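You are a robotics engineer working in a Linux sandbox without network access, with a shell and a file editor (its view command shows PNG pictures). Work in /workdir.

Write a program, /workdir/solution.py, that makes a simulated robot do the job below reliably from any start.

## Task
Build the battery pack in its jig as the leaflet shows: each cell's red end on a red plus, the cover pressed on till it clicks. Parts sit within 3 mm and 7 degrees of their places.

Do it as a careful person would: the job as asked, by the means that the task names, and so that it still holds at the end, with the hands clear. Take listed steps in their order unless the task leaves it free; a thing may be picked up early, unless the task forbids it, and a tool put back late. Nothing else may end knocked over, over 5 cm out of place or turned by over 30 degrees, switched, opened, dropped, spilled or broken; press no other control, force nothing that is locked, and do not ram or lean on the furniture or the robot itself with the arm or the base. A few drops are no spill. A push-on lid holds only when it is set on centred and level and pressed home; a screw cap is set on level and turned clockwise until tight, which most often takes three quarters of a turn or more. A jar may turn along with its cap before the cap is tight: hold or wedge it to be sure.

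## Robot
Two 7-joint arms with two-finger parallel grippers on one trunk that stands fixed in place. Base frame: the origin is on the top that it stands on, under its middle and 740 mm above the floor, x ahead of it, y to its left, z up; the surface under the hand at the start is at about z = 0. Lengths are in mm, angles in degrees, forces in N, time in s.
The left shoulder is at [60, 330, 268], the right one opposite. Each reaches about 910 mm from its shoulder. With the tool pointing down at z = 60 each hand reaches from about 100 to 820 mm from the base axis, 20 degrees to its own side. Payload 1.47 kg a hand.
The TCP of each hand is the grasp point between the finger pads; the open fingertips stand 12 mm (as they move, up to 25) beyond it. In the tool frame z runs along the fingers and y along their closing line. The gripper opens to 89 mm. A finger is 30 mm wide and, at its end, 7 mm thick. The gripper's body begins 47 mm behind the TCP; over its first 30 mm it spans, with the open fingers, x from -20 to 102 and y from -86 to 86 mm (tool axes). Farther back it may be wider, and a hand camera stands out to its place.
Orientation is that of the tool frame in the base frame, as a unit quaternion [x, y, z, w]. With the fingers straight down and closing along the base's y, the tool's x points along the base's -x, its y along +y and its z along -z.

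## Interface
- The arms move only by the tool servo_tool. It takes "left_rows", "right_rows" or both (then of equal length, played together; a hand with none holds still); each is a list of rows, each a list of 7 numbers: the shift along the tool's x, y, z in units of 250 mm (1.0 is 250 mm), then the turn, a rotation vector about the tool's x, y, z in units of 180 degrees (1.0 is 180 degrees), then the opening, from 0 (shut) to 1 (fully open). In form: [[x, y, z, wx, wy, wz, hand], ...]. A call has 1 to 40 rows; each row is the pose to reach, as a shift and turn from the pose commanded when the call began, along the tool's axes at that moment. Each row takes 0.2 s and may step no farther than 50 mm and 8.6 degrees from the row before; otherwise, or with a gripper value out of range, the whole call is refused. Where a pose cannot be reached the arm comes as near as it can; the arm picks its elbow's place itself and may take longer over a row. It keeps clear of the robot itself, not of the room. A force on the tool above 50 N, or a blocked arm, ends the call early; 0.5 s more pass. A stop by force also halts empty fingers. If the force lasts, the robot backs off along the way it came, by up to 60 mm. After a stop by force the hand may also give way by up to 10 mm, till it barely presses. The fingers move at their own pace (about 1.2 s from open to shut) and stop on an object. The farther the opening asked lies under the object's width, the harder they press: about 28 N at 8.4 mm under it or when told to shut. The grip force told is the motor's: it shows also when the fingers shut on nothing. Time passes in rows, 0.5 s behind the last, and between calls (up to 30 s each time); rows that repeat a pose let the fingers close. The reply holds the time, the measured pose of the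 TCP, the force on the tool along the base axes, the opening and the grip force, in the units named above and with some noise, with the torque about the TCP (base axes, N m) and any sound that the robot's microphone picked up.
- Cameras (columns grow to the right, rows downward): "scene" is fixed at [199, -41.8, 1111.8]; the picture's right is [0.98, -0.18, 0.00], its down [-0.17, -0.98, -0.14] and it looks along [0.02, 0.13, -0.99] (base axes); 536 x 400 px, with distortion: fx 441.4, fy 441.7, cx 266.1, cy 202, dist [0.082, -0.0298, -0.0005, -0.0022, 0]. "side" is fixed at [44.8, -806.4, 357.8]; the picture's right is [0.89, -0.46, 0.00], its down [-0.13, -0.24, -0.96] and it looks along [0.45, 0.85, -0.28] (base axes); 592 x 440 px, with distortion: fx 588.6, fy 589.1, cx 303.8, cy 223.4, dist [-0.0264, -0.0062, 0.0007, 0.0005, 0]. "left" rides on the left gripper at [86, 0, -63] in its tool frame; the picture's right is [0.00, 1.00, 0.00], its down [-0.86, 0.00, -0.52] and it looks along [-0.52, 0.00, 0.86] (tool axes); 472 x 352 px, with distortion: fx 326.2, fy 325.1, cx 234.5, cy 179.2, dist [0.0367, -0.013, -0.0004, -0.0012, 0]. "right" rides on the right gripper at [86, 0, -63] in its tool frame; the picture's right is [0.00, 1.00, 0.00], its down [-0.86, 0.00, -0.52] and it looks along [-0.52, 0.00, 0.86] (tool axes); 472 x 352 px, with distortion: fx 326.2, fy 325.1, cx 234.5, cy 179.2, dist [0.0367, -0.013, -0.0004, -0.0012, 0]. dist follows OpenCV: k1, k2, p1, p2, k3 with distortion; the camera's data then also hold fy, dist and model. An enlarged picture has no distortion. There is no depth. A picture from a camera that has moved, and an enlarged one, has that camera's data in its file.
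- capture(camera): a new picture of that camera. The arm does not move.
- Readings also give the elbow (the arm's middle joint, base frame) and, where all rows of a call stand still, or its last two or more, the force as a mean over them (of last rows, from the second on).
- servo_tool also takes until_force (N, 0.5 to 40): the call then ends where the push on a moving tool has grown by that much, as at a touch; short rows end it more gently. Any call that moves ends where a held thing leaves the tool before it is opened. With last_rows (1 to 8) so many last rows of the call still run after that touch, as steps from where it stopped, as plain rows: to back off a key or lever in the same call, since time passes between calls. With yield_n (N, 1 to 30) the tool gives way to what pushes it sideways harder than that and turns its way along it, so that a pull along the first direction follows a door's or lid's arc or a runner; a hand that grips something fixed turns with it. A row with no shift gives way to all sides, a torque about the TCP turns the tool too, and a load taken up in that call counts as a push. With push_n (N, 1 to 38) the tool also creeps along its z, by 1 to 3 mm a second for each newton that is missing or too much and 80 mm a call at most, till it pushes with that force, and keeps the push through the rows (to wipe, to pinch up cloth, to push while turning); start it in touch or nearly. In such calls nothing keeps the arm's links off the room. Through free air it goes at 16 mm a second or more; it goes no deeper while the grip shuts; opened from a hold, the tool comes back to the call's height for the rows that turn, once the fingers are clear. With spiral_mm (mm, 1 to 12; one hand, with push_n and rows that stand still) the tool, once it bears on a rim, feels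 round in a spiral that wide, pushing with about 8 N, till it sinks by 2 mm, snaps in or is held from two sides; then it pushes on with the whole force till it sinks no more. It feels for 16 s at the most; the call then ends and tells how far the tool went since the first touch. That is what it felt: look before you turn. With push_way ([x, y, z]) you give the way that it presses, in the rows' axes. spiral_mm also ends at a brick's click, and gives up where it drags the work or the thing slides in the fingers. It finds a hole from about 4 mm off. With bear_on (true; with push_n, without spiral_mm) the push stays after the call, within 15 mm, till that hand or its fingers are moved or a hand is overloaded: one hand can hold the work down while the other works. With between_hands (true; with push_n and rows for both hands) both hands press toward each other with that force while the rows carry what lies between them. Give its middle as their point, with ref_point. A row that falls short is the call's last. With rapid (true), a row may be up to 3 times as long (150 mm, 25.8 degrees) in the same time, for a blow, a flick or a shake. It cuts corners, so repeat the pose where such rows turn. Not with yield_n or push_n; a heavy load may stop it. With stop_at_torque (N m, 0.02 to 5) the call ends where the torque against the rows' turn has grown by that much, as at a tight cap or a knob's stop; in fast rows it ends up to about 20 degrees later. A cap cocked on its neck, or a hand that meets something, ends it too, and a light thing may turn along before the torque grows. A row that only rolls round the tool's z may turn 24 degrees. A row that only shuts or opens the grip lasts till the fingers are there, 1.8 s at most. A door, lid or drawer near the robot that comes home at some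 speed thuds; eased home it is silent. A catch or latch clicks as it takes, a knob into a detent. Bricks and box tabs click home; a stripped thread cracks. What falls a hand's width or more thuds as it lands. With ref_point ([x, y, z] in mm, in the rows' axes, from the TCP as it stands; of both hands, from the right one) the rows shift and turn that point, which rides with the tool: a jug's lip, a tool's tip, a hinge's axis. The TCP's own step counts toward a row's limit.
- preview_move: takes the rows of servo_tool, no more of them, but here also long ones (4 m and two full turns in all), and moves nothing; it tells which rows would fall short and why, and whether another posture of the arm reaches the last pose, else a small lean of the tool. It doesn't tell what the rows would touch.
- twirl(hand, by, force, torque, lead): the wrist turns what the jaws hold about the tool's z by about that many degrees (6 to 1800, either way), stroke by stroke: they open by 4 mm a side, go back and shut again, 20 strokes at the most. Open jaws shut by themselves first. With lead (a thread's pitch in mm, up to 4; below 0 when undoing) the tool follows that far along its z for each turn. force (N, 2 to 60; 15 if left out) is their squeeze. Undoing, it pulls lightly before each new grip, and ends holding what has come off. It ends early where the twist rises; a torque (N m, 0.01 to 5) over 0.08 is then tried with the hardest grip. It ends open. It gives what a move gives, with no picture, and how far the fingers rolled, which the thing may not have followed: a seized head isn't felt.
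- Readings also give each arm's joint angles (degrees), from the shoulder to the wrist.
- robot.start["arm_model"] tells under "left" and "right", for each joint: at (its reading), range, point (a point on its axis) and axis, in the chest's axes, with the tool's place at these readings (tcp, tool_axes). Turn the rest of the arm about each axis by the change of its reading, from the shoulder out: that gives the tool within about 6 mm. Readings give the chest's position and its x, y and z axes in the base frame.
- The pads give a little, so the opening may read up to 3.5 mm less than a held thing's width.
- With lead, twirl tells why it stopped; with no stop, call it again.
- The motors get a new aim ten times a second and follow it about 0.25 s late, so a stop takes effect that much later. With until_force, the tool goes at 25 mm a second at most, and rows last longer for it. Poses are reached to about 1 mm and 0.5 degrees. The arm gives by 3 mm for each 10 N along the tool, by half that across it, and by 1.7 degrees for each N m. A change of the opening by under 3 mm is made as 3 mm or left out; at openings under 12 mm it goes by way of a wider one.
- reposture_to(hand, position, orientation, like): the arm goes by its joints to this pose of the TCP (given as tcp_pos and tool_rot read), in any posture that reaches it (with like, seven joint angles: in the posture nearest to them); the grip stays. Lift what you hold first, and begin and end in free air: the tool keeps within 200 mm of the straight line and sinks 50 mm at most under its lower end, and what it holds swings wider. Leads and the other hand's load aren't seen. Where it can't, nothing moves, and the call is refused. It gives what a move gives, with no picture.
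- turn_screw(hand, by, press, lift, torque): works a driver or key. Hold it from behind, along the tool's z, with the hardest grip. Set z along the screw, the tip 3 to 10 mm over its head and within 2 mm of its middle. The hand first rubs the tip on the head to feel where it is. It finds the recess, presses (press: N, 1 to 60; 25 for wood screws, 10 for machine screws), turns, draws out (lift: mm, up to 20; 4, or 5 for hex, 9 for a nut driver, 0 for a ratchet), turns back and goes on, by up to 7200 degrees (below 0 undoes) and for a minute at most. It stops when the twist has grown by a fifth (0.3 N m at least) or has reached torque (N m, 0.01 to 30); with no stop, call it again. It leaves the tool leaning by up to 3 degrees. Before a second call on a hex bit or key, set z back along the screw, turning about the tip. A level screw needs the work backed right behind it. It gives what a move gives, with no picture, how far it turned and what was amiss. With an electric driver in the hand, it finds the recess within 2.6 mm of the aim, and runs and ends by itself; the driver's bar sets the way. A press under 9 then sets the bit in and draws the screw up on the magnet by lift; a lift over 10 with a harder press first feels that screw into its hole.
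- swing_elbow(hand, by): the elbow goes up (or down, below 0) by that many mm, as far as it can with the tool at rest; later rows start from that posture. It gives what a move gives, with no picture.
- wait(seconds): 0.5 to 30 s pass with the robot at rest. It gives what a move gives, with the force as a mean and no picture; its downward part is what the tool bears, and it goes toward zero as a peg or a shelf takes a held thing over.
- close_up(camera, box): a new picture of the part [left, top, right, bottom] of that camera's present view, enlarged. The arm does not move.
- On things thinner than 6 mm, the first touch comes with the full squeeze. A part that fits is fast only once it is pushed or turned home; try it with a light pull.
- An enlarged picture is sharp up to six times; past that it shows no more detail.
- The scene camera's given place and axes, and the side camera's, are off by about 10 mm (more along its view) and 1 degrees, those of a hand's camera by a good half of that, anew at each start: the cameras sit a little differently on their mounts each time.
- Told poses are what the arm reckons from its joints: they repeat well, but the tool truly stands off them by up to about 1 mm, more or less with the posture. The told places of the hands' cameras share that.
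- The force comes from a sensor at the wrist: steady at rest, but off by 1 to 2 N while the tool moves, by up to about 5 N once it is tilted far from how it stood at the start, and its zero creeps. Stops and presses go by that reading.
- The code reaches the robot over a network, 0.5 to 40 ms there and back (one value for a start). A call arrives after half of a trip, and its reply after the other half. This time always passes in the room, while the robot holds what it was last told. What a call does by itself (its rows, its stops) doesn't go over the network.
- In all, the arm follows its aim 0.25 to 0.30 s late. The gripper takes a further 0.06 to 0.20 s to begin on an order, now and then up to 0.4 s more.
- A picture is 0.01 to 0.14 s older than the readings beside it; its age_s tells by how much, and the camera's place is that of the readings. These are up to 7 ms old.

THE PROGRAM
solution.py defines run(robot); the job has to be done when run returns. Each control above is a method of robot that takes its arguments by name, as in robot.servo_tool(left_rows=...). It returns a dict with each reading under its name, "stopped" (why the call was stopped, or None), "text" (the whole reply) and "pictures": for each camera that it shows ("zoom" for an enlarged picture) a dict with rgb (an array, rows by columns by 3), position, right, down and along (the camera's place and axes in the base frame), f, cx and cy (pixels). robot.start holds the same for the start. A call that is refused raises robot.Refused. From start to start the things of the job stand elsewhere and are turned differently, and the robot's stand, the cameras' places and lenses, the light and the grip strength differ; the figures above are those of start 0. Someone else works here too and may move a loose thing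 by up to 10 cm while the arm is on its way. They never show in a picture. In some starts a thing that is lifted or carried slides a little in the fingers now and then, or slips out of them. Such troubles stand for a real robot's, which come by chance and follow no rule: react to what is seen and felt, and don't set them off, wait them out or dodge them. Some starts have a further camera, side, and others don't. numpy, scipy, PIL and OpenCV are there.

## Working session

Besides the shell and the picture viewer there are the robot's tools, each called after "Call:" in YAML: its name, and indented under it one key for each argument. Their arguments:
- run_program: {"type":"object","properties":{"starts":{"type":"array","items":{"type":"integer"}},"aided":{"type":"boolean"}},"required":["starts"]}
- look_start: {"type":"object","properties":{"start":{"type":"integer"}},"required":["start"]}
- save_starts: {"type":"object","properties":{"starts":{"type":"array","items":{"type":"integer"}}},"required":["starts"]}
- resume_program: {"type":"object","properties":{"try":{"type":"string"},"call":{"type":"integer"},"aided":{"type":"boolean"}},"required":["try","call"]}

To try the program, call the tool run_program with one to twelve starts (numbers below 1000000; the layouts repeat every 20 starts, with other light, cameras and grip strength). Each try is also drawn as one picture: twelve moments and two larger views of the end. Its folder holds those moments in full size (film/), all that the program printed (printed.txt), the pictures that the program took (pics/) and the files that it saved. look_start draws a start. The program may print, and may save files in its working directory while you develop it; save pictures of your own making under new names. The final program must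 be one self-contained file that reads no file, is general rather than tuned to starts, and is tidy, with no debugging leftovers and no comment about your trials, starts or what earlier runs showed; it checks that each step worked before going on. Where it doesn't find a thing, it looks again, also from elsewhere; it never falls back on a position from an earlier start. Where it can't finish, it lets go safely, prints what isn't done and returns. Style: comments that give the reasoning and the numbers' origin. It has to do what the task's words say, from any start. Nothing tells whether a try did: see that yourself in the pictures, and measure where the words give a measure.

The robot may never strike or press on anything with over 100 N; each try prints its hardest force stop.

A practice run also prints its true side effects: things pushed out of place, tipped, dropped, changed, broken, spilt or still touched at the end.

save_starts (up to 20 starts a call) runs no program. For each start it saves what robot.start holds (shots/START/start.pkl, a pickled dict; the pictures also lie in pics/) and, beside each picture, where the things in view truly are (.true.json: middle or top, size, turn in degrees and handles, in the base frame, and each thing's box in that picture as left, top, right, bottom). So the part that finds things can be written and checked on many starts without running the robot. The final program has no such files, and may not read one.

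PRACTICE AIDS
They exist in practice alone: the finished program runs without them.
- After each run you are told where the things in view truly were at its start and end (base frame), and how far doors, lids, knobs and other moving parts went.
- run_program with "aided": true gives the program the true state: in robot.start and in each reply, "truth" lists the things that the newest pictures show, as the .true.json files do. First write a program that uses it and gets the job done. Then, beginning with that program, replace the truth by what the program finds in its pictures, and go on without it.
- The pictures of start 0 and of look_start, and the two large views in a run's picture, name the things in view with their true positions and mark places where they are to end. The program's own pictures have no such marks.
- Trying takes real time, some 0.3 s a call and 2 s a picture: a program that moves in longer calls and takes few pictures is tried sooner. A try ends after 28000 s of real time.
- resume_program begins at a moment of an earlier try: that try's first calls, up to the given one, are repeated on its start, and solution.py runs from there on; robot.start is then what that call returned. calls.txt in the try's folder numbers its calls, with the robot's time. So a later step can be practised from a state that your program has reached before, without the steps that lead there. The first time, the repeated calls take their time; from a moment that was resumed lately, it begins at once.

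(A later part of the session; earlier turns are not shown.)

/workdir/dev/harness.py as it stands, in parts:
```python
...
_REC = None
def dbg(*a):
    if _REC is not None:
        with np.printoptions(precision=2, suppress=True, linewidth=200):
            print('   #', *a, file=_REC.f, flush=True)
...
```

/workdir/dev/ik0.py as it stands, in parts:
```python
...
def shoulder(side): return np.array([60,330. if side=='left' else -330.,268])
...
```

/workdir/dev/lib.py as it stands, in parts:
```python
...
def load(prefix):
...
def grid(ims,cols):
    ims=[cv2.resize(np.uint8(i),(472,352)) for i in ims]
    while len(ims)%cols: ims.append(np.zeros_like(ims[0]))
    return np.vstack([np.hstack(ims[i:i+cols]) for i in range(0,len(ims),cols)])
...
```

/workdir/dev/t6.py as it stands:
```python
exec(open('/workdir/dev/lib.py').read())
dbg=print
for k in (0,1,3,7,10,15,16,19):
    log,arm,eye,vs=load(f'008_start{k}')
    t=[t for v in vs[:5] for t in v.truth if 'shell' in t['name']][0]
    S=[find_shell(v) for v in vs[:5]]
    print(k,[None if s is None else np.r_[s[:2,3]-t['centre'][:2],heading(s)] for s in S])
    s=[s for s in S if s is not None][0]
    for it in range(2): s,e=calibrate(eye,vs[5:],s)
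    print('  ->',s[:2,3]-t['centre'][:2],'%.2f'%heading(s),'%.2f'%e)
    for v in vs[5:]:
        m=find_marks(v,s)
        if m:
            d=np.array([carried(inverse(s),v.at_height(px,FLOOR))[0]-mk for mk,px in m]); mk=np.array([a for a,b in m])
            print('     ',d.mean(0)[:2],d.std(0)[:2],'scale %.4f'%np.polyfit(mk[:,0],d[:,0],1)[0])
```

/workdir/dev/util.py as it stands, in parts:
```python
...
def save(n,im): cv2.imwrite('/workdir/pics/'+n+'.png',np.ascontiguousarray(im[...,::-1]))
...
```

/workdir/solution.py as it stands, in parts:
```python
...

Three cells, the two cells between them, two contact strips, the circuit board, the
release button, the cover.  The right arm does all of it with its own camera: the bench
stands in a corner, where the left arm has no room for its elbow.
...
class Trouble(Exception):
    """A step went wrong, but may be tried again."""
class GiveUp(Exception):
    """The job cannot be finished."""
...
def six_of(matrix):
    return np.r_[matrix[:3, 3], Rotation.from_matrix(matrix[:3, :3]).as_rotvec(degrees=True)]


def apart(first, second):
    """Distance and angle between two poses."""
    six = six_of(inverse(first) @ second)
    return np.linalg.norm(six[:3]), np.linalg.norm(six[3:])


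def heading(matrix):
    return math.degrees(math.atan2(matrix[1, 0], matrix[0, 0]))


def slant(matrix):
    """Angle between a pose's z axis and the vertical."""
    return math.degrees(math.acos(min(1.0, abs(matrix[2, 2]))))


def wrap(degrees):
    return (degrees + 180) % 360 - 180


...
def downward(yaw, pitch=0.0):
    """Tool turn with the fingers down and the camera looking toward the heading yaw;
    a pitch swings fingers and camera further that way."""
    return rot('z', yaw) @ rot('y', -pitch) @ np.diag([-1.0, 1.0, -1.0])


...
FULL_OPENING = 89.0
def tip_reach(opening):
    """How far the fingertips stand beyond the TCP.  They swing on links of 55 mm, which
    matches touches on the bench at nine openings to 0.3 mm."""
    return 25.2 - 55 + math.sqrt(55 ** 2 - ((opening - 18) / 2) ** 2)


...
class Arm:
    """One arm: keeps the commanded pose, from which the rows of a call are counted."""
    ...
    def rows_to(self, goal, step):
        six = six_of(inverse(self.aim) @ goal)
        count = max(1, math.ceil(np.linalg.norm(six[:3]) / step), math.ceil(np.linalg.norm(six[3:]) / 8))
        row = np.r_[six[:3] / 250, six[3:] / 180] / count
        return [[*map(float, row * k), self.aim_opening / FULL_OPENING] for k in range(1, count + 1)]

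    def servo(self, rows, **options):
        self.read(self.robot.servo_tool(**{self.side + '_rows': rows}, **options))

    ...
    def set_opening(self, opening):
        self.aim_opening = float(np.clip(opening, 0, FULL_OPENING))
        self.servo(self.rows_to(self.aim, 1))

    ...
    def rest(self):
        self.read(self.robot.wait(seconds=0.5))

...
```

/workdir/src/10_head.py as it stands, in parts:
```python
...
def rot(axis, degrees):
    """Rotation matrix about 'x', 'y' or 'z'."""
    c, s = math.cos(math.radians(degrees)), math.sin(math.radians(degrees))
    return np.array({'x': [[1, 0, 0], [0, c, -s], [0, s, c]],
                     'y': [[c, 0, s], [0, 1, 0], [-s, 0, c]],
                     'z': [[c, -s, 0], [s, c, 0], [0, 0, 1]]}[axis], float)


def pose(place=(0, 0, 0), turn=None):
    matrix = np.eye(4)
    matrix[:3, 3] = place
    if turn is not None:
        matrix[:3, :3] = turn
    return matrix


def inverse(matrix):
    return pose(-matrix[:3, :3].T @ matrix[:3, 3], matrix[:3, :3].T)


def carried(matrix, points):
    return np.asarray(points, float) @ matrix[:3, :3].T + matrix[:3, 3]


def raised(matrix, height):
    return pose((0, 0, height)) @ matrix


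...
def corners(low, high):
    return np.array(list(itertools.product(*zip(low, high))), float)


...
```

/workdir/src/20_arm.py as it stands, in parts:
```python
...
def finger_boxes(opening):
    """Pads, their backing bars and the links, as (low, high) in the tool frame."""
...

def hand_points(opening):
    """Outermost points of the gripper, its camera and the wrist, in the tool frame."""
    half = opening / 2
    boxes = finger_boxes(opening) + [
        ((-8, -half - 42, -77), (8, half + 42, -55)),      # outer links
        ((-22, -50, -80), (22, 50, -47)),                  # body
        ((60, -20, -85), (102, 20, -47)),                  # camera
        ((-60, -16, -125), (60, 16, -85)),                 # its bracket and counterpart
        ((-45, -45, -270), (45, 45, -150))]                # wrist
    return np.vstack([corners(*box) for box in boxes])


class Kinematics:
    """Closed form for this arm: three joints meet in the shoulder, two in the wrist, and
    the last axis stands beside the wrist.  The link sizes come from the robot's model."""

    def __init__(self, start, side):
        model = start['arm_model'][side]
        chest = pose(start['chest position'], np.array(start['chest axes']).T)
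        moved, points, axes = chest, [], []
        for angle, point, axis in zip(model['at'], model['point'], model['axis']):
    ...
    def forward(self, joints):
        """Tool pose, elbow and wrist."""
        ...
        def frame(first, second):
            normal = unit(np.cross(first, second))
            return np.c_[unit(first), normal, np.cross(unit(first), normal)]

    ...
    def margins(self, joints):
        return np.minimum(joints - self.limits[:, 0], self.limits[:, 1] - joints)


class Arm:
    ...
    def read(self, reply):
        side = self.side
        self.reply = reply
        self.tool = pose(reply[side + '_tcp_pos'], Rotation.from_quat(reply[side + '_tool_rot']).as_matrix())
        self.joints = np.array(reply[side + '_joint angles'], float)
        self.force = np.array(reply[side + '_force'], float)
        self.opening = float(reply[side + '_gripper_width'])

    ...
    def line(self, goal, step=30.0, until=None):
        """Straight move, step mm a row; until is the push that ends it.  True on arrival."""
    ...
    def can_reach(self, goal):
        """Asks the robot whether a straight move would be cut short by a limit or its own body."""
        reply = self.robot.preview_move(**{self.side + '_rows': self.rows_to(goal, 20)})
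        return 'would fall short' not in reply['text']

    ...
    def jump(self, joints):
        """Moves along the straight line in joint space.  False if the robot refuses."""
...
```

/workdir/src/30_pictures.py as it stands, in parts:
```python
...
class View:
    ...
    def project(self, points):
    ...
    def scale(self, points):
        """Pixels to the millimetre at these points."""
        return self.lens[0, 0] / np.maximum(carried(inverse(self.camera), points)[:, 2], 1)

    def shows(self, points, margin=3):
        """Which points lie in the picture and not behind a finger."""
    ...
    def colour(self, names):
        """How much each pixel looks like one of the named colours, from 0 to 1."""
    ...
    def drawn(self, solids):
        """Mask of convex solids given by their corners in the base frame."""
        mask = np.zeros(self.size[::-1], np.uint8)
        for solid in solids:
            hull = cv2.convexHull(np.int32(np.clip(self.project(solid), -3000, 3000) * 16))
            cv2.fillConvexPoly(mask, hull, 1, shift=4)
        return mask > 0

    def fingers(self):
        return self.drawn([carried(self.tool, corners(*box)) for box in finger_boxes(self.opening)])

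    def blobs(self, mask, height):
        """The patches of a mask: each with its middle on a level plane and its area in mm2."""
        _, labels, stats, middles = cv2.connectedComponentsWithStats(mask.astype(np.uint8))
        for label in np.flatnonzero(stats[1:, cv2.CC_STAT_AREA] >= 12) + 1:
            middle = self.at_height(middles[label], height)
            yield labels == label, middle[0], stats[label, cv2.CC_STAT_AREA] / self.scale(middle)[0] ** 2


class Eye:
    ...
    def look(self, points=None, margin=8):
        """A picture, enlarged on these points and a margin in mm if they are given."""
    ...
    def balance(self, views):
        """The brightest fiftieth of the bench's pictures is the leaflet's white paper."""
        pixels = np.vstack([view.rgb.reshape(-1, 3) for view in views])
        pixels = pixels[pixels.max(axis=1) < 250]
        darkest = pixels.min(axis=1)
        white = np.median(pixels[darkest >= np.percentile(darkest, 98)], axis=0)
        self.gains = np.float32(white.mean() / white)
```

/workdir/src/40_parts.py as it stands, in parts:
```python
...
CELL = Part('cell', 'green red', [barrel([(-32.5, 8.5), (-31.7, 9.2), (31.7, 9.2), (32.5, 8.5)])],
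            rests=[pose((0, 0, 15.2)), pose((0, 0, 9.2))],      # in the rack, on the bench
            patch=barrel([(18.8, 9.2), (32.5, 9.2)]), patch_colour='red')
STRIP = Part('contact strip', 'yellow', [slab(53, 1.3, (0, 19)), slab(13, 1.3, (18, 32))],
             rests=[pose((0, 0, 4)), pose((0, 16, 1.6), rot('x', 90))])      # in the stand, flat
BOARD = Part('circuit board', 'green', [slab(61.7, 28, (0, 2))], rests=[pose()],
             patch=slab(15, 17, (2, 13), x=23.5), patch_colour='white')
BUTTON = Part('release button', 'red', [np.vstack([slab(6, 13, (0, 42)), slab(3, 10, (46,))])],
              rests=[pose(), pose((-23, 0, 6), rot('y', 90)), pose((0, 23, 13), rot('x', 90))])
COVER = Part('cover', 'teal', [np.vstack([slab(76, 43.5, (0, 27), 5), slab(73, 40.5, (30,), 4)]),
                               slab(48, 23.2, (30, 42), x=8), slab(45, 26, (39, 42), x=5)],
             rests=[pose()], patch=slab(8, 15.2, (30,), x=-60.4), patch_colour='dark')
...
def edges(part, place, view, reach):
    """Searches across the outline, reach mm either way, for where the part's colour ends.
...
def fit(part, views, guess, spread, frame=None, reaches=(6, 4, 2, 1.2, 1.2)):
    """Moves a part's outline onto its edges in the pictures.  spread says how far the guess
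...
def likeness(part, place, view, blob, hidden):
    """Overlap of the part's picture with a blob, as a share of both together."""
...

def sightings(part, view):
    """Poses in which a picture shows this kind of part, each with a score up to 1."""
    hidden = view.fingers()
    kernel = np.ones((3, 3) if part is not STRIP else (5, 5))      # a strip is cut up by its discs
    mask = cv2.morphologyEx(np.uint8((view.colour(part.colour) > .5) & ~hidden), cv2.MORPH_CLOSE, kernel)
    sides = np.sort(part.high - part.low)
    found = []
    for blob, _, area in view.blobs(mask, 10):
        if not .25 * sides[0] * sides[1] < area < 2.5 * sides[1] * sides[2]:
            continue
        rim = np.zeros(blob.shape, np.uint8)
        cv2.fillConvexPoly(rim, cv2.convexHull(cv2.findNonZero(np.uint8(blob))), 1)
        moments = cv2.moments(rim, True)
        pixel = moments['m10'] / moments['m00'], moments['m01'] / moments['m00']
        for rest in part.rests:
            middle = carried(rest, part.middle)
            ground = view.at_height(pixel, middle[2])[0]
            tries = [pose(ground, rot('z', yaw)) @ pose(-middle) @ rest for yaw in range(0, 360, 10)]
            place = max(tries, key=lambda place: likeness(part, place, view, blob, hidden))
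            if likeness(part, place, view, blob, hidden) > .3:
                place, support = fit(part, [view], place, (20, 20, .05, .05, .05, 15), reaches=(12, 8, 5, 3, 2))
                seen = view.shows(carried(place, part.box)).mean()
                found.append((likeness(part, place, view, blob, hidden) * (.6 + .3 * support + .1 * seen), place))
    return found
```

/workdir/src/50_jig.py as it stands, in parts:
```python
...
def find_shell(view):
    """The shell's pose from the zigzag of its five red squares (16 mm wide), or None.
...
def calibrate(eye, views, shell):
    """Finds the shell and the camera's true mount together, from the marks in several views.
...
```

```bash
cd /workdir && python3 - <<'E'
s=open('src/20_arm.py').read()
i=s.index("def hand_points"); j=s.index("class Kinematics")
s=s[:i]+'''def hand_boxes(opening):
    """The gripper with its camera and the wrist, as (low, high) in the tool frame."""
    half = opening / 2
    return finger_boxes(opening) + [
        ((-10, -half - 42, -77), (10, half + 42, -50)),    # outer links
        ((-22, -50, -150), (22, 50, -47)),                 # body
        ((20, -22, -125), (102, 22, -47)),                 # camera
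        ((-60, -16, -125), (-20, 16, -85)),                # the far end of its bracket
        ((-45, -45, -270), (45, 45, -150))]                # wrist


'''+s[j:]
open('src/20_arm.py','w').write(s)
E
cat > src/60_room.py <<'E'


# --------------------------------------------------------------------------------- room

TRAVEL_HEIGHT = 62.0      # nothing on the bench but the leaflets stands higher than 57 mm


def lattice(low, high, spacing=6):
    """Points that fill a box."""
    axes = [np.linspace(a, b, 2 + int((b - a) / spacing)) for a, b in zip(low, high)]
    return np.stack(np.meshgrid(*axes), axis=-1).reshape(-1, 3)


def gap(cloud, tool, boxes):
    """Least distance from a cloud of points to boxes that ride on the tool."""
    local = carried(inverse(tool), cloud)
    local = local[np.linalg.norm(local, axis=1) < 320]
    if not len(local):
        return 50.0
    return min(np.linalg.norm(local - np.clip(local, low, high), axis=1).min() for low, high in boxes)


def lowest(tool, boxes):
    return carried(tool, np.vstack([corners(*box) for box in boxes]))[:, 2].min()


class Room:
    """The tall things that the hand has to keep clear of, and moves between them."""

    def __init__(self, arm, shoulders):
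        self.arm, self.shoulders = arm, shoulders
        self.leaflets = []
        rings = [(*shoulder[:2], 55) for shoulder in shoulders] + [(-40, 0, 35), (0, 0, 35), (40, 0, 35)]
        self.tall = np.array([(x + radius * math.cos(a), y + radius * math.sin(a), z)      # columns, mast
                              for x, y, radius in rings for a in np.arange(0, 6.2, .3) for z in range(0, 280, 15)])

    def map_leaflets(self, views):
        """Outlines the ground that some picture shows covered by paper and none shows as bench.
        A leaflet on its easel is 265 mm high and leans back by 20 degrees."""
        origin, pitch = np.array([150, -900]), 5
        cells = np.stack(np.meshgrid(np.arange(200), np.arange(320)), axis=-1)
        ground = np.c_[(origin + pitch * cells).reshape(-1, 2), np.zeros(cells.size // 2)]
        paper, bench = np.zeros((2, len(ground)), bool)
        for view in views:
            white = cv2.morphologyEx(np.uint8(view.colour('white') > .5), cv2.MORPH_CLOSE, np.ones((5, 5)))
            sheets = np.zeros(white.shape, bool)
            for blob, middle, area in view.blobs(white, 0):
                if area > 6000 and all(np.linalg.norm((middle - s)[:2]) > 200 for s in self.shoulders):
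                    sheets |= blob
            shown = view.shows(ground)
            u, v = np.round(view.project(ground[shown])).astype(int).T
            paper[shown] |= sheets[v, u]
            bench[shown] |= cv2.erode(view.colour('bench'), np.ones((3, 3)))[v, u] > .8
        mask = np.uint8(paper & ~bench).reshape(cells.shape[:2])
        mask = cv2.morphologyEx(mask, cv2.MORPH_CLOSE, np.ones((9, 9)))
        for contour in cv2.findContours(mask, cv2.RETR_EXTERNAL, cv2.CHAIN_APPROX_SIMPLE)[0]:
            hull = np.float32(origin + pitch * cv2.convexHull(contour)[:, 0])
            if cv2.contourArea(hull) > 10000:
                self.leaflets.append(hull)
                foot = np.vstack([np.linspace(a, b, 2 + int(np.linalg.norm(b - a) / 12))
                                  for a, b in zip(hull, np.roll(hull, 1, axis=0))])
                wall = [np.c_[foot + (.3 * z, 0), np.full(len(foot), z)] for z in range(0, 280, 12)]
                self.tall = np.vstack([self.tall, *wall])

    def on_leaflet(self, point):
        return any(cv2.pointPolygonTest(hull, tuple(map(float, point[:2])), False) > 0 for hull in self.leaflets)

    def postures(self, tool):
        """The postures that reach a pose, best first: off the joints' limits, in one upright
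        plane (the told pose then errs alike each time), elbow high, wrist not flipped."""
        kinematics = self.arm.kinematics

        def cost(joints):
            twist = abs(joints[4])
            return (np.maximum(20 - kinematics.margins(joints), 0).sum() * 3 + .2 * abs(joints[2])
                    + .3 * min(twist, 180 - twist) + 30 * (twist > 90) - .2 * kinematics.forward(joints)[1][2]
                    + .02 * abs(joints - self.arm.joints).sum())

        best = []
        for cost_of, joints in sorted(((cost(q), q) for q in kinematics.postures(tool)), key=lambda e: e[0]):
            if all(abs(joints - other).max() > 25 for _, other in best):
                best.append((cost_of, joints))
        return best[:6]

    def way_clear(self, joints, boxes):
        """Whether the hand stays high and off the tall things along a line in joint space."""
        count = 4 + int(abs(joints - self.arm.joints).max() / 8)
        tools = [self.arm.kinematics.forward(q)[0] for q in np.linspace(self.arm.joints, joints, count)]
        heights = [lowest(tool, boxes) for tool in tools]
        if min(heights) < min(TRAVEL_HEIGHT, heights[0] - 1):
            return False
        gaps = [gap(self.tall, tool, boxes) for tool in tools]
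        return min(gaps) >= min(20, gaps[0] - 1, gaps[-1] - 1) and gaps[-1] > 3

    def swing(self, joints):
        """Goes to a posture in legs short enough for the robot to keep to the checked line."""
        count = 1 + int(abs(joints - self.arm.joints)[:6].max() / 70)
        return all(self.arm.jump(leg) for leg in np.linspace(self.arm.joints, joints, count + 1)[1:])

    def travel(self, goal, load=(), onward=None):
        """Takes the tool to a pose, as low as the way allows, and in a posture from which it
        can go straight on to onward.  load holds the boxes of what is carried."""
        arm = self.arm
        boxes = hand_boxes(arm.opening) + list(load)
        dead_ends = []
        for lift in (0, 40, 100, 200):
            height = goal[2, 3] + lift
            for _, joints in self.postures(raised(goal, lift)):
                if any(abs(joints - other).max() < 25 for other in dead_ends):
                    continue
                if lift and arm.aim[2, 3] < height - 5 and not self.way_clear(joints, boxes):
                    arm.line(raised(arm.aim, height - arm.aim[2, 3]))
                if self.way_clear(joints, boxes) and self.swing(joints):
                    if (not lift or arm.can_reach(goal) and arm.line(goal)) and (
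                            onward is None or arm.can_reach(onward)):
                        return True
                    dead_ends.append(joints)
            if len(dead_ends) >= 3:
                break
        return False
E
cat > dev/t8.py <<'E'
exec(open('/workdir/dev/lib.py').read())
import time
ims=[]
for k in (0,1,3,7,10,15,16,19):
    log,arm,eye,vs=load(f'008_start{k}')
    R=Room(arm,[np.array([60,330,268.]),np.array([60,-330,268.])]); t0=time.time(); R.map_leaflets(vs[:5]); print(time.time()-t0,len(R.tall))
    im=np.zeros((352,472,3),np.uint8); f=lambda p:np.int32(np.c_[200-np.array(p)[:,1]/3.5,340-np.array(p)[:,0]/3.5])
    for h in R.leaflets: cv2.polylines(im,[f(h)],True,(255,255,255))
    for t in {(t['name'],tuple(t['centre'])):t for v in vs[:5] for t in v.truth}.values():
        s=np.array(t['size'])/2
        if t['name']=='battery cell': s=np.array([9,32,9])
        c=carried(pose(t['centre'],rot('z',t['yaw'])),[(s[0],s[1],0),(s[0],-s[1],0),(-s[0],-s[1],0),(-s[0],s[1],0)])
        cv2.polylines(im,[f(c)],True,(255,100,0))
    ims.append(im)
save('m',grid(ims,4))
E
python3 dev/t8.py; python3 dev/t6.py 2>&1 | grep -e '->' -e Trou
```

```text
0.2596168518066406 12387
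0.2607765197753906 11283
0.25319552421569824 11259
0.24747562408447266 11451
0.2594790458679199 11451
0.25820207595825195 11091
0.2641289234161377 11211
0.2532360553741455 12483
Trouble: too few marks of the shell were seen
```

View /workdir/pics/m.png

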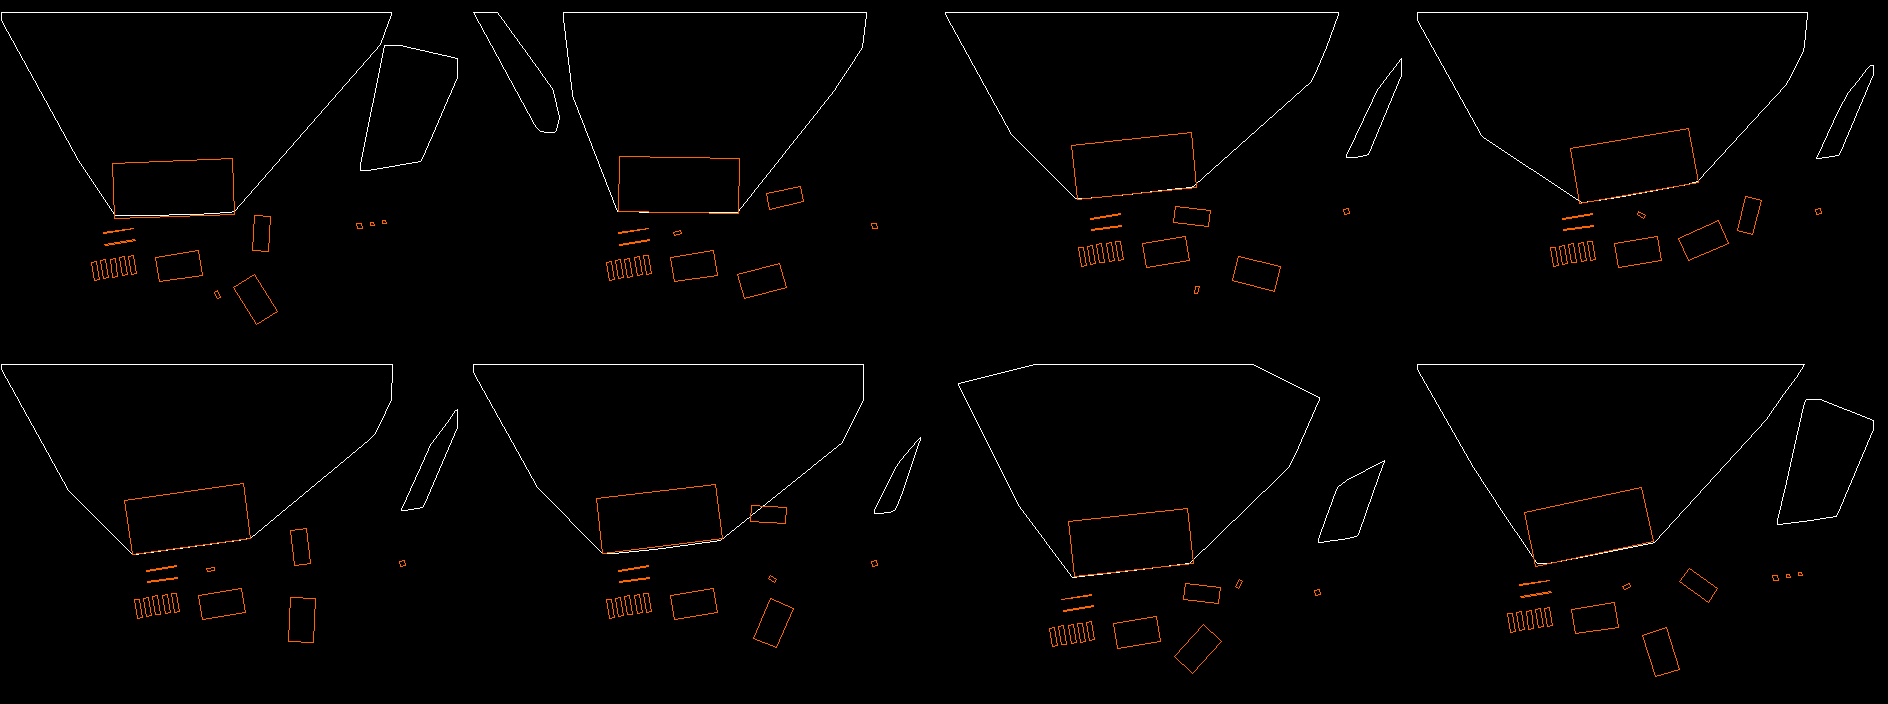

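```bash
cd /workdir && python3 - <<'E'
s=open('src/60_room.py').read()
i=s.index("    def map_leaflets"); j=s.index("    def postures")
s=s[:i]+'''    def map_leaflets(self, views):
        """Finds the ground that some picture shows covered by paper and none shows as bench.
        Its straight near edge is a leaflet's foot."""
        cells = np.stack(np.meshgrid(np.arange(150, 900, 5), np.arange(-900, 700, 5), [0]), axis=-1)[:, :, 0]
        ground = cells.reshape(-1, 3)
        paper, bench = np.zeros((2, len(ground)), bool)
        for view in views:
            white = cv2.morphologyEx(np.uint8(view.colour('white') > .5), cv2.MORPH_CLOSE, np.ones((5, 5)))
            sheets = np.zeros(white.shape, bool)
            for blob, middle, area in view.blobs(white, 0):
                if area > 6000 and all(np.linalg.norm((middle - s)[:2]) > 200 for s in self.shoulders):
                    sheets |= blob
            shown = view.shows(ground)
            u, v = np.round(view.project(ground[shown])).astype(int).T
            paper[shown] |= sheets[v, u]
            bench[shown] |= cv2.erode(view.colour('bench'), np.ones((3, 3)))[v, u] > .8
        mask = cv2.morphologyEx(np.uint8(paper & ~bench).reshape(cells.shape[:2]), cv2.MORPH_CLOSE, np.ones((7, 7)))
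        count, labels = cv2.connectedComponents(mask)
        for label in range(1, count):
            covered = cells[labels == label]
            depths = {yaw: covered @ rot('z', yaw)[:, 0] for yaw in range(-30, 31)}
            yaw = max(depths, key=lambda yaw: (depths[yaw] < depths[yaw].min() + 12).sum())
            foot = covered[depths[yaw] < depths[yaw].min() + 12] @ rot('z', yaw)
            if len(covered) > 400 and np.ptp(foot[:, 1]) > 60:
                # The easel is 195 mm deep and 265 mm high; its sheet leans back by 20 degrees.
                near, left, right = foot[:, 0].min(), foot[:, 1].max(), foot[:, 1].min()
                wedge = np.vstack([lattice((near + .3 * z, right, z), (near + 195, left, z), 14)
                                   for z in range(0, 281, 14)])
                skin = (wedge[:, 0] < near + .3 * wedge[:, 2] + 1) | np.isin(wedge[:, 1], (left, right))
                wedge = wedge[skin | (wedge[:, 2] == 280)] @ rot('z', yaw).T
                self.leaflets.append(wedge)
                self.tall = np.vstack([self.tall, wedge])

    def hidden(self, view):
        """Mask of the fingers and the leaflets, whose pictures show the parts too."""
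        ahead = [wedge[carried(inverse(view.camera), wedge)[:, 2] > 30] for wedge in self.leaflets]
        return view.fingers() | view.drawn([points for points in ahead if len(points)])

'''+s[j:]
s=s.replace("axes = [np.linspace(a, b, 2 + int((b - a) / spacing)) for a, b in zip(low, high)]","axes = [np.linspace(a, b, 1 + math.ceil((b - a) / spacing)) for a, b in zip(low, high)]")
open('src/60_room.py','w').write(s)
s=open('src/40_parts.py').read()
s=s.replace('''def sightings(part, view):
    """Poses in which a picture shows this kind of part, each with a score up to 1."""
    hidden = view.fingers()
''','''def sightings(part, view, hidden):
    """Poses in which a picture shows this kind of part, each with a score up to 1."""
''')
s=s.replace("        for rest in part.rests:\n            middle","        for rank, rest in enumerate(part.rests):\n            middle")
s=s.replace("""                found.append((likeness(part, place, view, blob, hidden) * (.6 + .3 * support + .1 * seen), place))
""","""                trust = .5 + .3 * support + .1 * seen + .1 * (rank == 0)
                found.append((likeness(part, place, view, blob, hidden) * trust, place))
""")
open('src/40_parts.py','w').write(s)
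E
cat > src/70_job.py <<'E'


# ---------------------------------------------------------------------------------- job

class Grip:
    """A way to hold a part: the tool's pose in the part's frame, and the width between the pads."""

    def __init__(self, width, tips, yaw, x=0.0, penalty=0.0):
        self.width, self.penalty = width, penalty
        self.tool = pose((x, 0, tips + tip_reach(width)), downward(yaw))
        self.opening = width + 12


GRIPS = {
    # By the ends, since neighbours leave no room at the sides; the tips just pass the axis.
    CELL: [Grip(65, -1, yaw) for yaw in (0, 180)],
    STRIP: [Grip(2.6, 20.5, yaw) for yaw in (0, 180)],
    BOARD: [Grip(34, 5, yaw, 23.5) for yaw in (0, 180)] + [Grip(30, 5, yaw, 23.5, 20) for yaw in (90, -90)],
    BUTTON: [Grip(12, 30, yaw) for yaw in (90, -90)] + [Grip(26, 30, yaw, 0, 40) for yaw in (0, 180)],
    COVER: [Grip(52, 32, 0, -8), Grip(52, 32, 180, 8)] + [Grip(52, 32, yaw, x, 40) for yaw in (0, 180) for x in (-24, 30)],
}


class Step:
    """One part and its seat in the shell's frame."""

    def __init__(self, name, part, seat, lead, short=0.0, search=(1, 1), reversible=False):
        self.name, self.part, self.seat, self.lead, self.short, self.search = name, part, seat, lead, short, search
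        self.seats = [seat, seat @ pose(turn=rot('z', 180))] if reversible else [seat]


def cell_step(bay):
    turn = rot('z', 180 * (bay % 2))      # a cell's y points to its red end
    return Step(f'the cell in bay {bay + 1}', CELL, pose((BAYS[bay], 0, FLOOR + 9.2), turn), 22, short=7, search=(0, 1))


STEPS = [cell_step(bay) for bay in (0, 2, 4, 1, 3)] + [
    Step('the far contact strip', STRIP, pose((BAYS[2], 36.4, FLOOR)), 22, reversible=True),
    Step('the near contact strip', STRIP, pose((BAYS[2], -36.4, FLOOR)), 22, reversible=True),
    Step('the circuit board', BOARD, pose((BAYS[2], 0, 31)), 16),
    Step('the release button', BUTTON, pose((-61, 0, FLOOR)), 26, reversible=True),
    Step('the cover', COVER, pose((0, 0, 20)), 42)]

# x, y and pitch of the tool for pictures of the whole bench, from above the leaflet's top.
VIEWPOINTS = [(270, -350, -15), (330, -350, 10), (270, -110, -15), (300, 0, 15), (270, 130, -15)]
VIEW_HEIGHT = 380


class Job:
    def __init__(self, robot):
        self.robot = robot
        self.arm, self.left = Arm(robot, 'right'), Arm(robot, 'left')
        self.eye = Eye(robot, self.arm)
        self.room = Room(self.arm, [self.arm.kinematics.shoulder, self.left.kinematics.shoulder])
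        self.shell = None
        self.loose = {part: [] for part in GRIPS}      # (score, pose) of the parts last seen lying about
        self.done = []

    # ---- looking

    def overview(self, x, y, pitch):
        if self.room.travel(pose((x, y, VIEW_HEIGHT), downward(0, pitch))):
            return [self.eye.look()]
        return []

    def survey(self):
        arm = self.arm
        self.left.jump(np.r_[0, -10, 0, 35, 0, 120, self.left.joints[6]])      # upright, out of the way
        arm.line(raised(arm.aim, VIEW_HEIGHT - arm.aim[2, 3]))
        views = [view for point in VIEWPOINTS for view in self.overview(*point)]
        self.eye.balance(views)
        self.room.map_leaflets(views)
        shells = [shell for view in views if (shell := find_shell(view)) is not None]
        if not shells:
            raise GiveUp('the shell was not found')
        self.measure_jig(shells[0])
        self.room.__init__(arm, self.room.shoulders)
        self.room.map_leaflets(views)
        for view in views:
            for part in self.loose:
                self.note(part, view, forget=False)

    def measure_jig(self, shell):
        views = []
        for x, y, z, yaw in ((-30, 10, 290, 90), (30, 10, 150, 90), (0, 0, 190, 0), (0, -10, 150, -90), (0, 0, 190, 180)):
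            if self.room.travel(shell @ pose((BAYS[2] + x, y, z), downward(yaw))):
                views.append(self.eye.look(carried(shell, MARKS), 32))
        self.shell, scatter = calibrate(self.eye, views, shell)
        dbg('shell', self.shell[:2, 3], heading(self.shell), scatter)

    def note(self, part, view, forget=True):
        """Brings the list of loose parts up to date with a picture."""
        known = self.loose[part]
        if forget:
            known = [entry for entry in known if not view.shows(carried(entry[1], [part.middle]), 20).all()]
        seated = [carried(self.shell @ step.seat, part.middle) for step in self.done if step.part is part]
        kept = []
        for score, place in sorted(known + sightings(part, view, self.room.hidden(view)), key=lambda e: -e[0]):
            middle = carried(place, part.middle)
            others = seated + [carried(other, part.middle) for _, other in kept]
            if score > .45 and all(np.linalg.norm((middle - other)[:2]) > 16 for other in others):
                kept.append((score, place))
        self.loose[part] = kept
        dbg('note', part.name, [(round(s, 2), carried(p, part.middle).round().tolist(), round(heading(p)), round(slant(p))) for s, p in kept])

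    def choose(self, part):
        """The loose part to take next: of those seen about equally well, the nearest."""
        if not self.loose[part]:
            self.arm.set_opening(FULL_OPENING)
            for point in VIEWPOINTS:
                for view in self.overview(*point):
                    self.note(part, view)
        if not self.loose[part]:
            raise Trouble(f'no loose {part.name} was seen')
        best = self.loose[part][0][0]
        return min((place for score, place in self.loose[part] if score > .7 * best),
                   key=lambda place: np.linalg.norm(place[:2, 3] - self.shell[:2, 3]))

    # ---- taking

    def clutter(self, part, place):
        """Points of all that lies on the bench, except this part."""
        things = [carried(other, lattice(kind.low, kind.high)) for kind, entries in self.loose.items()
                  for score, other in entries if score > .6 and not (kind is part and apart(other, place)[0] < 16)]
        return np.vstack([self.room.tall, *things])

    def ranked(self, part, place, grips):
        cloud, options = self.clutter(part, place), []
        for grip in grips:
            tool, boxes = place @ grip.tool, hand_boxes(grip.opening)
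            room = min(gap(cloud, raised(tool, height), boxes) for height in (0, 30, 60))
            postures = self.room.postures(tool)
            if slant(tool) < 65 and tool[2, 2] < 0 and lowest(tool, boxes) > 0 and room > 2 and postures:
                options.append((grip.penalty + postures[0][0] + 3 * max(0, 25 - room), grip))
        return [grip for _, grip in sorted(options, key=lambda option: option[0])]

    def take(self, part):
        """Finds a part, grips and lifts it.  Gives the grip and the part's pose in the tool."""
        arm = self.arm
        place = self.choose(part)
        for grip in self.ranked(part, place, GRIPS[part]):
            arm.set_opening(max(grip.opening, 50))
            if self.room.travel(raised(place @ grip.tool, 110)):
                arm.set_opening(grip.opening)
                if arm.can_reach(place @ grip.tool):
                    break
        else:
            raise GiveUp(f'the {part.name} lies out of reach')
        self.note(part, self.eye.look())
        close = [other for _, other in self.loose[part] if np.linalg.norm(carried(other, part.middle) - carried(place, part.middle)) < 15]
        if not close:
            raise Trouble(f'the {part.name} is no longer where it was')
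        place = close[0] if part not in (STRIP, BUTTON) else min(
            (close[0], close[0] @ pose(turn=rot('z', 180))), key=lambda other: apart(other, place)[1])
        above = carried(place, part.box)[:, 2].max() + 10 - lowest(place @ grip.tool, finger_boxes(grip.opening))
        arm.line(raised(place @ grip.tool, above), 15, until=8)
        view = self.eye.look(carried(place, part.box), 15)
        place, support = fit(part, [view], place, (5, 5, .05, .05, .05, 5))
        show(part, place, view, 'near', support)
        if support < .3:
            raise Trouble(f'the {part.name} is not where it was expected')
        arm.line(raised(place @ grip.tool, above - 4))
        if not arm.line(place @ grip.tool, 3, until=5):
            raise Trouble(f'the fingers met something on their way to the {part.name}')
        arm.set_opening(grip.width - 10)
        arm.rest()
        if abs(arm.opening + 1.5 - grip.width) > 3.5:
            raise Trouble(f'the fingers did not close on the {part.name}')
        self.loose[part] = [entry for entry in self.loose[part] if apart(entry[1], place)[0] > 16]
        held = inverse(arm.tool) @ place
        arm.line(raised(arm.aim, 25), 6)
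        arm.line(raised(arm.aim, TRAVEL_HEIGHT - 15 - carried(place, part.box)[:, 2].min()))
        return grip, self.in_hand(part, held, (2, 1, .3, 1, .2, 2))

    def in_hand(self, part, held, spread):
        view = self.eye.look(carried(self.arm.tool @ held, part.box), 10)
        frame = view.tool @ pose((0, 0, tip_reach(self.arm.opening) - 4))
        place, support = fit(part, [view], view.tool @ held, spread, frame)
        show(part, place, view, 'hand', support, six_of(inverse(frame) @ place @ inverse(view.tool @ held) @ frame))
        return inverse(view.tool) @ place

    # ---- placing

    def put(self, step, grip, held):
        arm, part = self.arm, step.part
        load = [(lambda box: (box.min(axis=0), box.max(axis=0)))(carried(held, part.box))]
        for seat in sorted(step.seats, key=lambda seat: apart(self.shell @ seat, arm.aim @ held)[1]):
            seat = self.shell @ seat
            height = TRAVEL_HEIGHT + 8 - carried(seat, part.box)[:, 2].min()
            if self.room.travel(raised(seat @ inverse(held), height), load):
                break
        else:
            raise Trouble('no way to the jig was found')
        arm.line(raised(seat @ inverse(held), step.lead), 12, until=8)
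        held = self.in_hand(part, held, (1, .5, .5, .5, 1 if part is not CELL else .01, 1))
        tool = seat @ inverse(held)
        shifts = [(x * step.search[0] * 1.5, y * step.search[1]) for x, y in ((0, 0), (0, .9), (0, -.9), (1, 0), (-1, 0), (0, 1.8), (0, -1.8))]
        for x, y in shifts:
            aim = pose(self.shell[:3, :3] @ (x, y, 0)) @ tool
            arm.line(raised(aim, step.lead - 2))
            arm.line(raised(aim, step.short if step.short else -2), 1, until=5)
            arm.rest()
            off = six_of(inverse(self.shell) @ arm.tool @ held @ inverse(seat) @ self.shell)
            off[:3] = self.shell[:3, :3].T @ ((arm.tool @ held)[:3, 3] - seat[:3, 3])
            dbg('lowered', x, y, off, arm.force)
            if off[2] < step.short + (1.2 if step.short else 2.5) or part is COVER:
                break
        if part is COVER:
            arm.servo(arm.rows_to(arm.aim, 1) * 15, push_n=30)
            dbg(arm.reply['text'])
            arm.aim = arm.tool
        arm.set_opening(grip.width + 5)
        arm.rest()
        arm.line(raised(arm.aim, 30), 8)
        arm.set_opening(max(50, grip.opening))
        arm.line(raised(arm.aim, 80))
        view = self.eye.look(carried(seat, part.box), 15)
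        place, support = fit(part, [view], seat, (3, 3, 3, 5, 5, 5))
        show(part, place, view, 'seated', support, six_of(inverse(seat) @ place))

    def build(self):
        self.survey()
        for step in STEPS:
            for attempt in range(3):
                try:
                    dbg('=====', step.name)
                    self.put(step, *self.take(step.part))
                    self.done.append(step)
                    break
                except Trouble as trouble:
                    print(step.name, trouble)
                    self.arm.set_opening(self.arm.opening + 6)
                    self.arm.line(raised(self.arm.aim, 60))
            else:
                raise GiveUp('x')


def run(robot):
    job = Job(robot)
    try:
        job.build()
    except GiveUp as reason:
        print('Not done:', reason)
E
cat >> dev/harness.py <<'E'
def show(part, place, view, tag, *more):
    im = np.ascontiguousarray(view.rgb[..., ::-1]).copy()
    pts, nrm, pix, ok = edges(part, place, view, 1.2)
    if len(pts):
        for p, q, o in zip(view.project(carried(place, pts)), pix, ok):
            cv2.circle(im, tuple(np.int32(p * 16)), 20, (255, 255, 255) if o and np.linalg.norm(p - q) < max(1, .5 * view.scale(carried(place, [part.middle]))[0]) else (255, 0, 255), -1, cv2.LINE_AA, 4)
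    n = len(_REC.log) - 1
    cv2.putText(im, f'{n} {tag} {more[0]:.2f}', (4, 14), 0, .5, (255, 255, 255), 1, cv2.LINE_AA)
    cv2.imwrite(f'fit{n:03d}_{tag}.png', im)
    tr = [r for _, _, r in _REC.log if isinstance(r, dict) and r.get('truth')]
    err = ''
    if tr:
        c = carried(place, part.middle)
        ts = [t for t in tr[-1]['truth'] if part.name.split()[-1] in t['name']]
        if ts:
            t = min(ts, key=lambda t: np.linalg.norm(c - t['centre']))
            err = f"truth err {(c - t['centre']).round(1)} yaw {wrap(heading(place) - t['yaw']):.1f} tilt {t['tilt']}"
    dbg(tag, part.name, *[np.round(m, 2) for m in more], err)
E
cat > dev/build.sh <<'E'
#!/bin/bash
cd /workdir && cat src/*.py dev/harness.py > solution.py && python3 -m py_compile solution.py && wc -l solution.py
E
chmod +x dev/build.sh; dev/build.sh
```

```text
1067 solution.py
```

Call:
run_program:
  starts: [3]
  aided: true

```text
start 3: the program ran to its end; ended at 433 s after 392 calls; force stops 0; side effects: none; picture: runs/009_start3/film.png
truly, at the start (base frame, mm): battery cell middle [292.0, 216.0, 15.0], turned -81.0 degrees; battery cell middle [298.0, 184.0, 15.0], turned -81.0 degrees; battery cell middle [303.0, 151.0, 15.0], turned -81.0 degrees; battery cell middle [308.0, 118.0, 15.0], turned -81.0 degrees; battery cell middle [313.0, 86.0, 15.0], turned -81.0 degrees; contact strip middle [392.0, 130.0, 20.0], turned -81.0 degrees; contact strip middle [432.0, 136.0, 20.0], turned -81.0 degrees; circuit board middle [433.0, -169.0, 7.0], turned -97.0 degrees; release button middle [175.0, -184.0, 23.0], turned 78.0 degrees; battery cover middle [232.0, -395.0, 21.0], turned 76.0 degrees; battery lower shell middle [308.0, -76.0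, 22.0], turned -81.0 degrees; battery leaflet middle [608.0, 34.0, 133.0], turned -84.0 degrees
truly, at the end (base frame, mm): battery cell middle [292.0, 216.0, 15.0], turned -81.0 degrees; battery cell middle [306.0, -63.0, 19.0], turned 99.0 degrees; battery cell middle [313.0, -107.0, 19.0], turned 99.0 degrees; battery cell middle [309.0, -85.0, 19.0], turned -81.0 degrees; battery cell middle [302.0, -41.0, 19.0], turned -81.0 degrees; contact strip middle [345.0, -79.0, 26.0], turned -81.0 degrees; contact strip middle [274.0, -91.0, 26.0], turned -81.0 degrees; circuit board middle [309.0, -86.0, 37.0], turned -81.0 degrees; release button middle [391.0, -21.0, 6.0], turned 7.0 degrees; battery cover middle [232.0, -395.0, 21.0], turned 76.0 degrees; battery lower shell middle [308.0, -76.0, 22.0], turned -81.0 degrees
the release button the release button is no longer where it was
the release button no way to the jig was found
Not done: the release button lies out of reach
```

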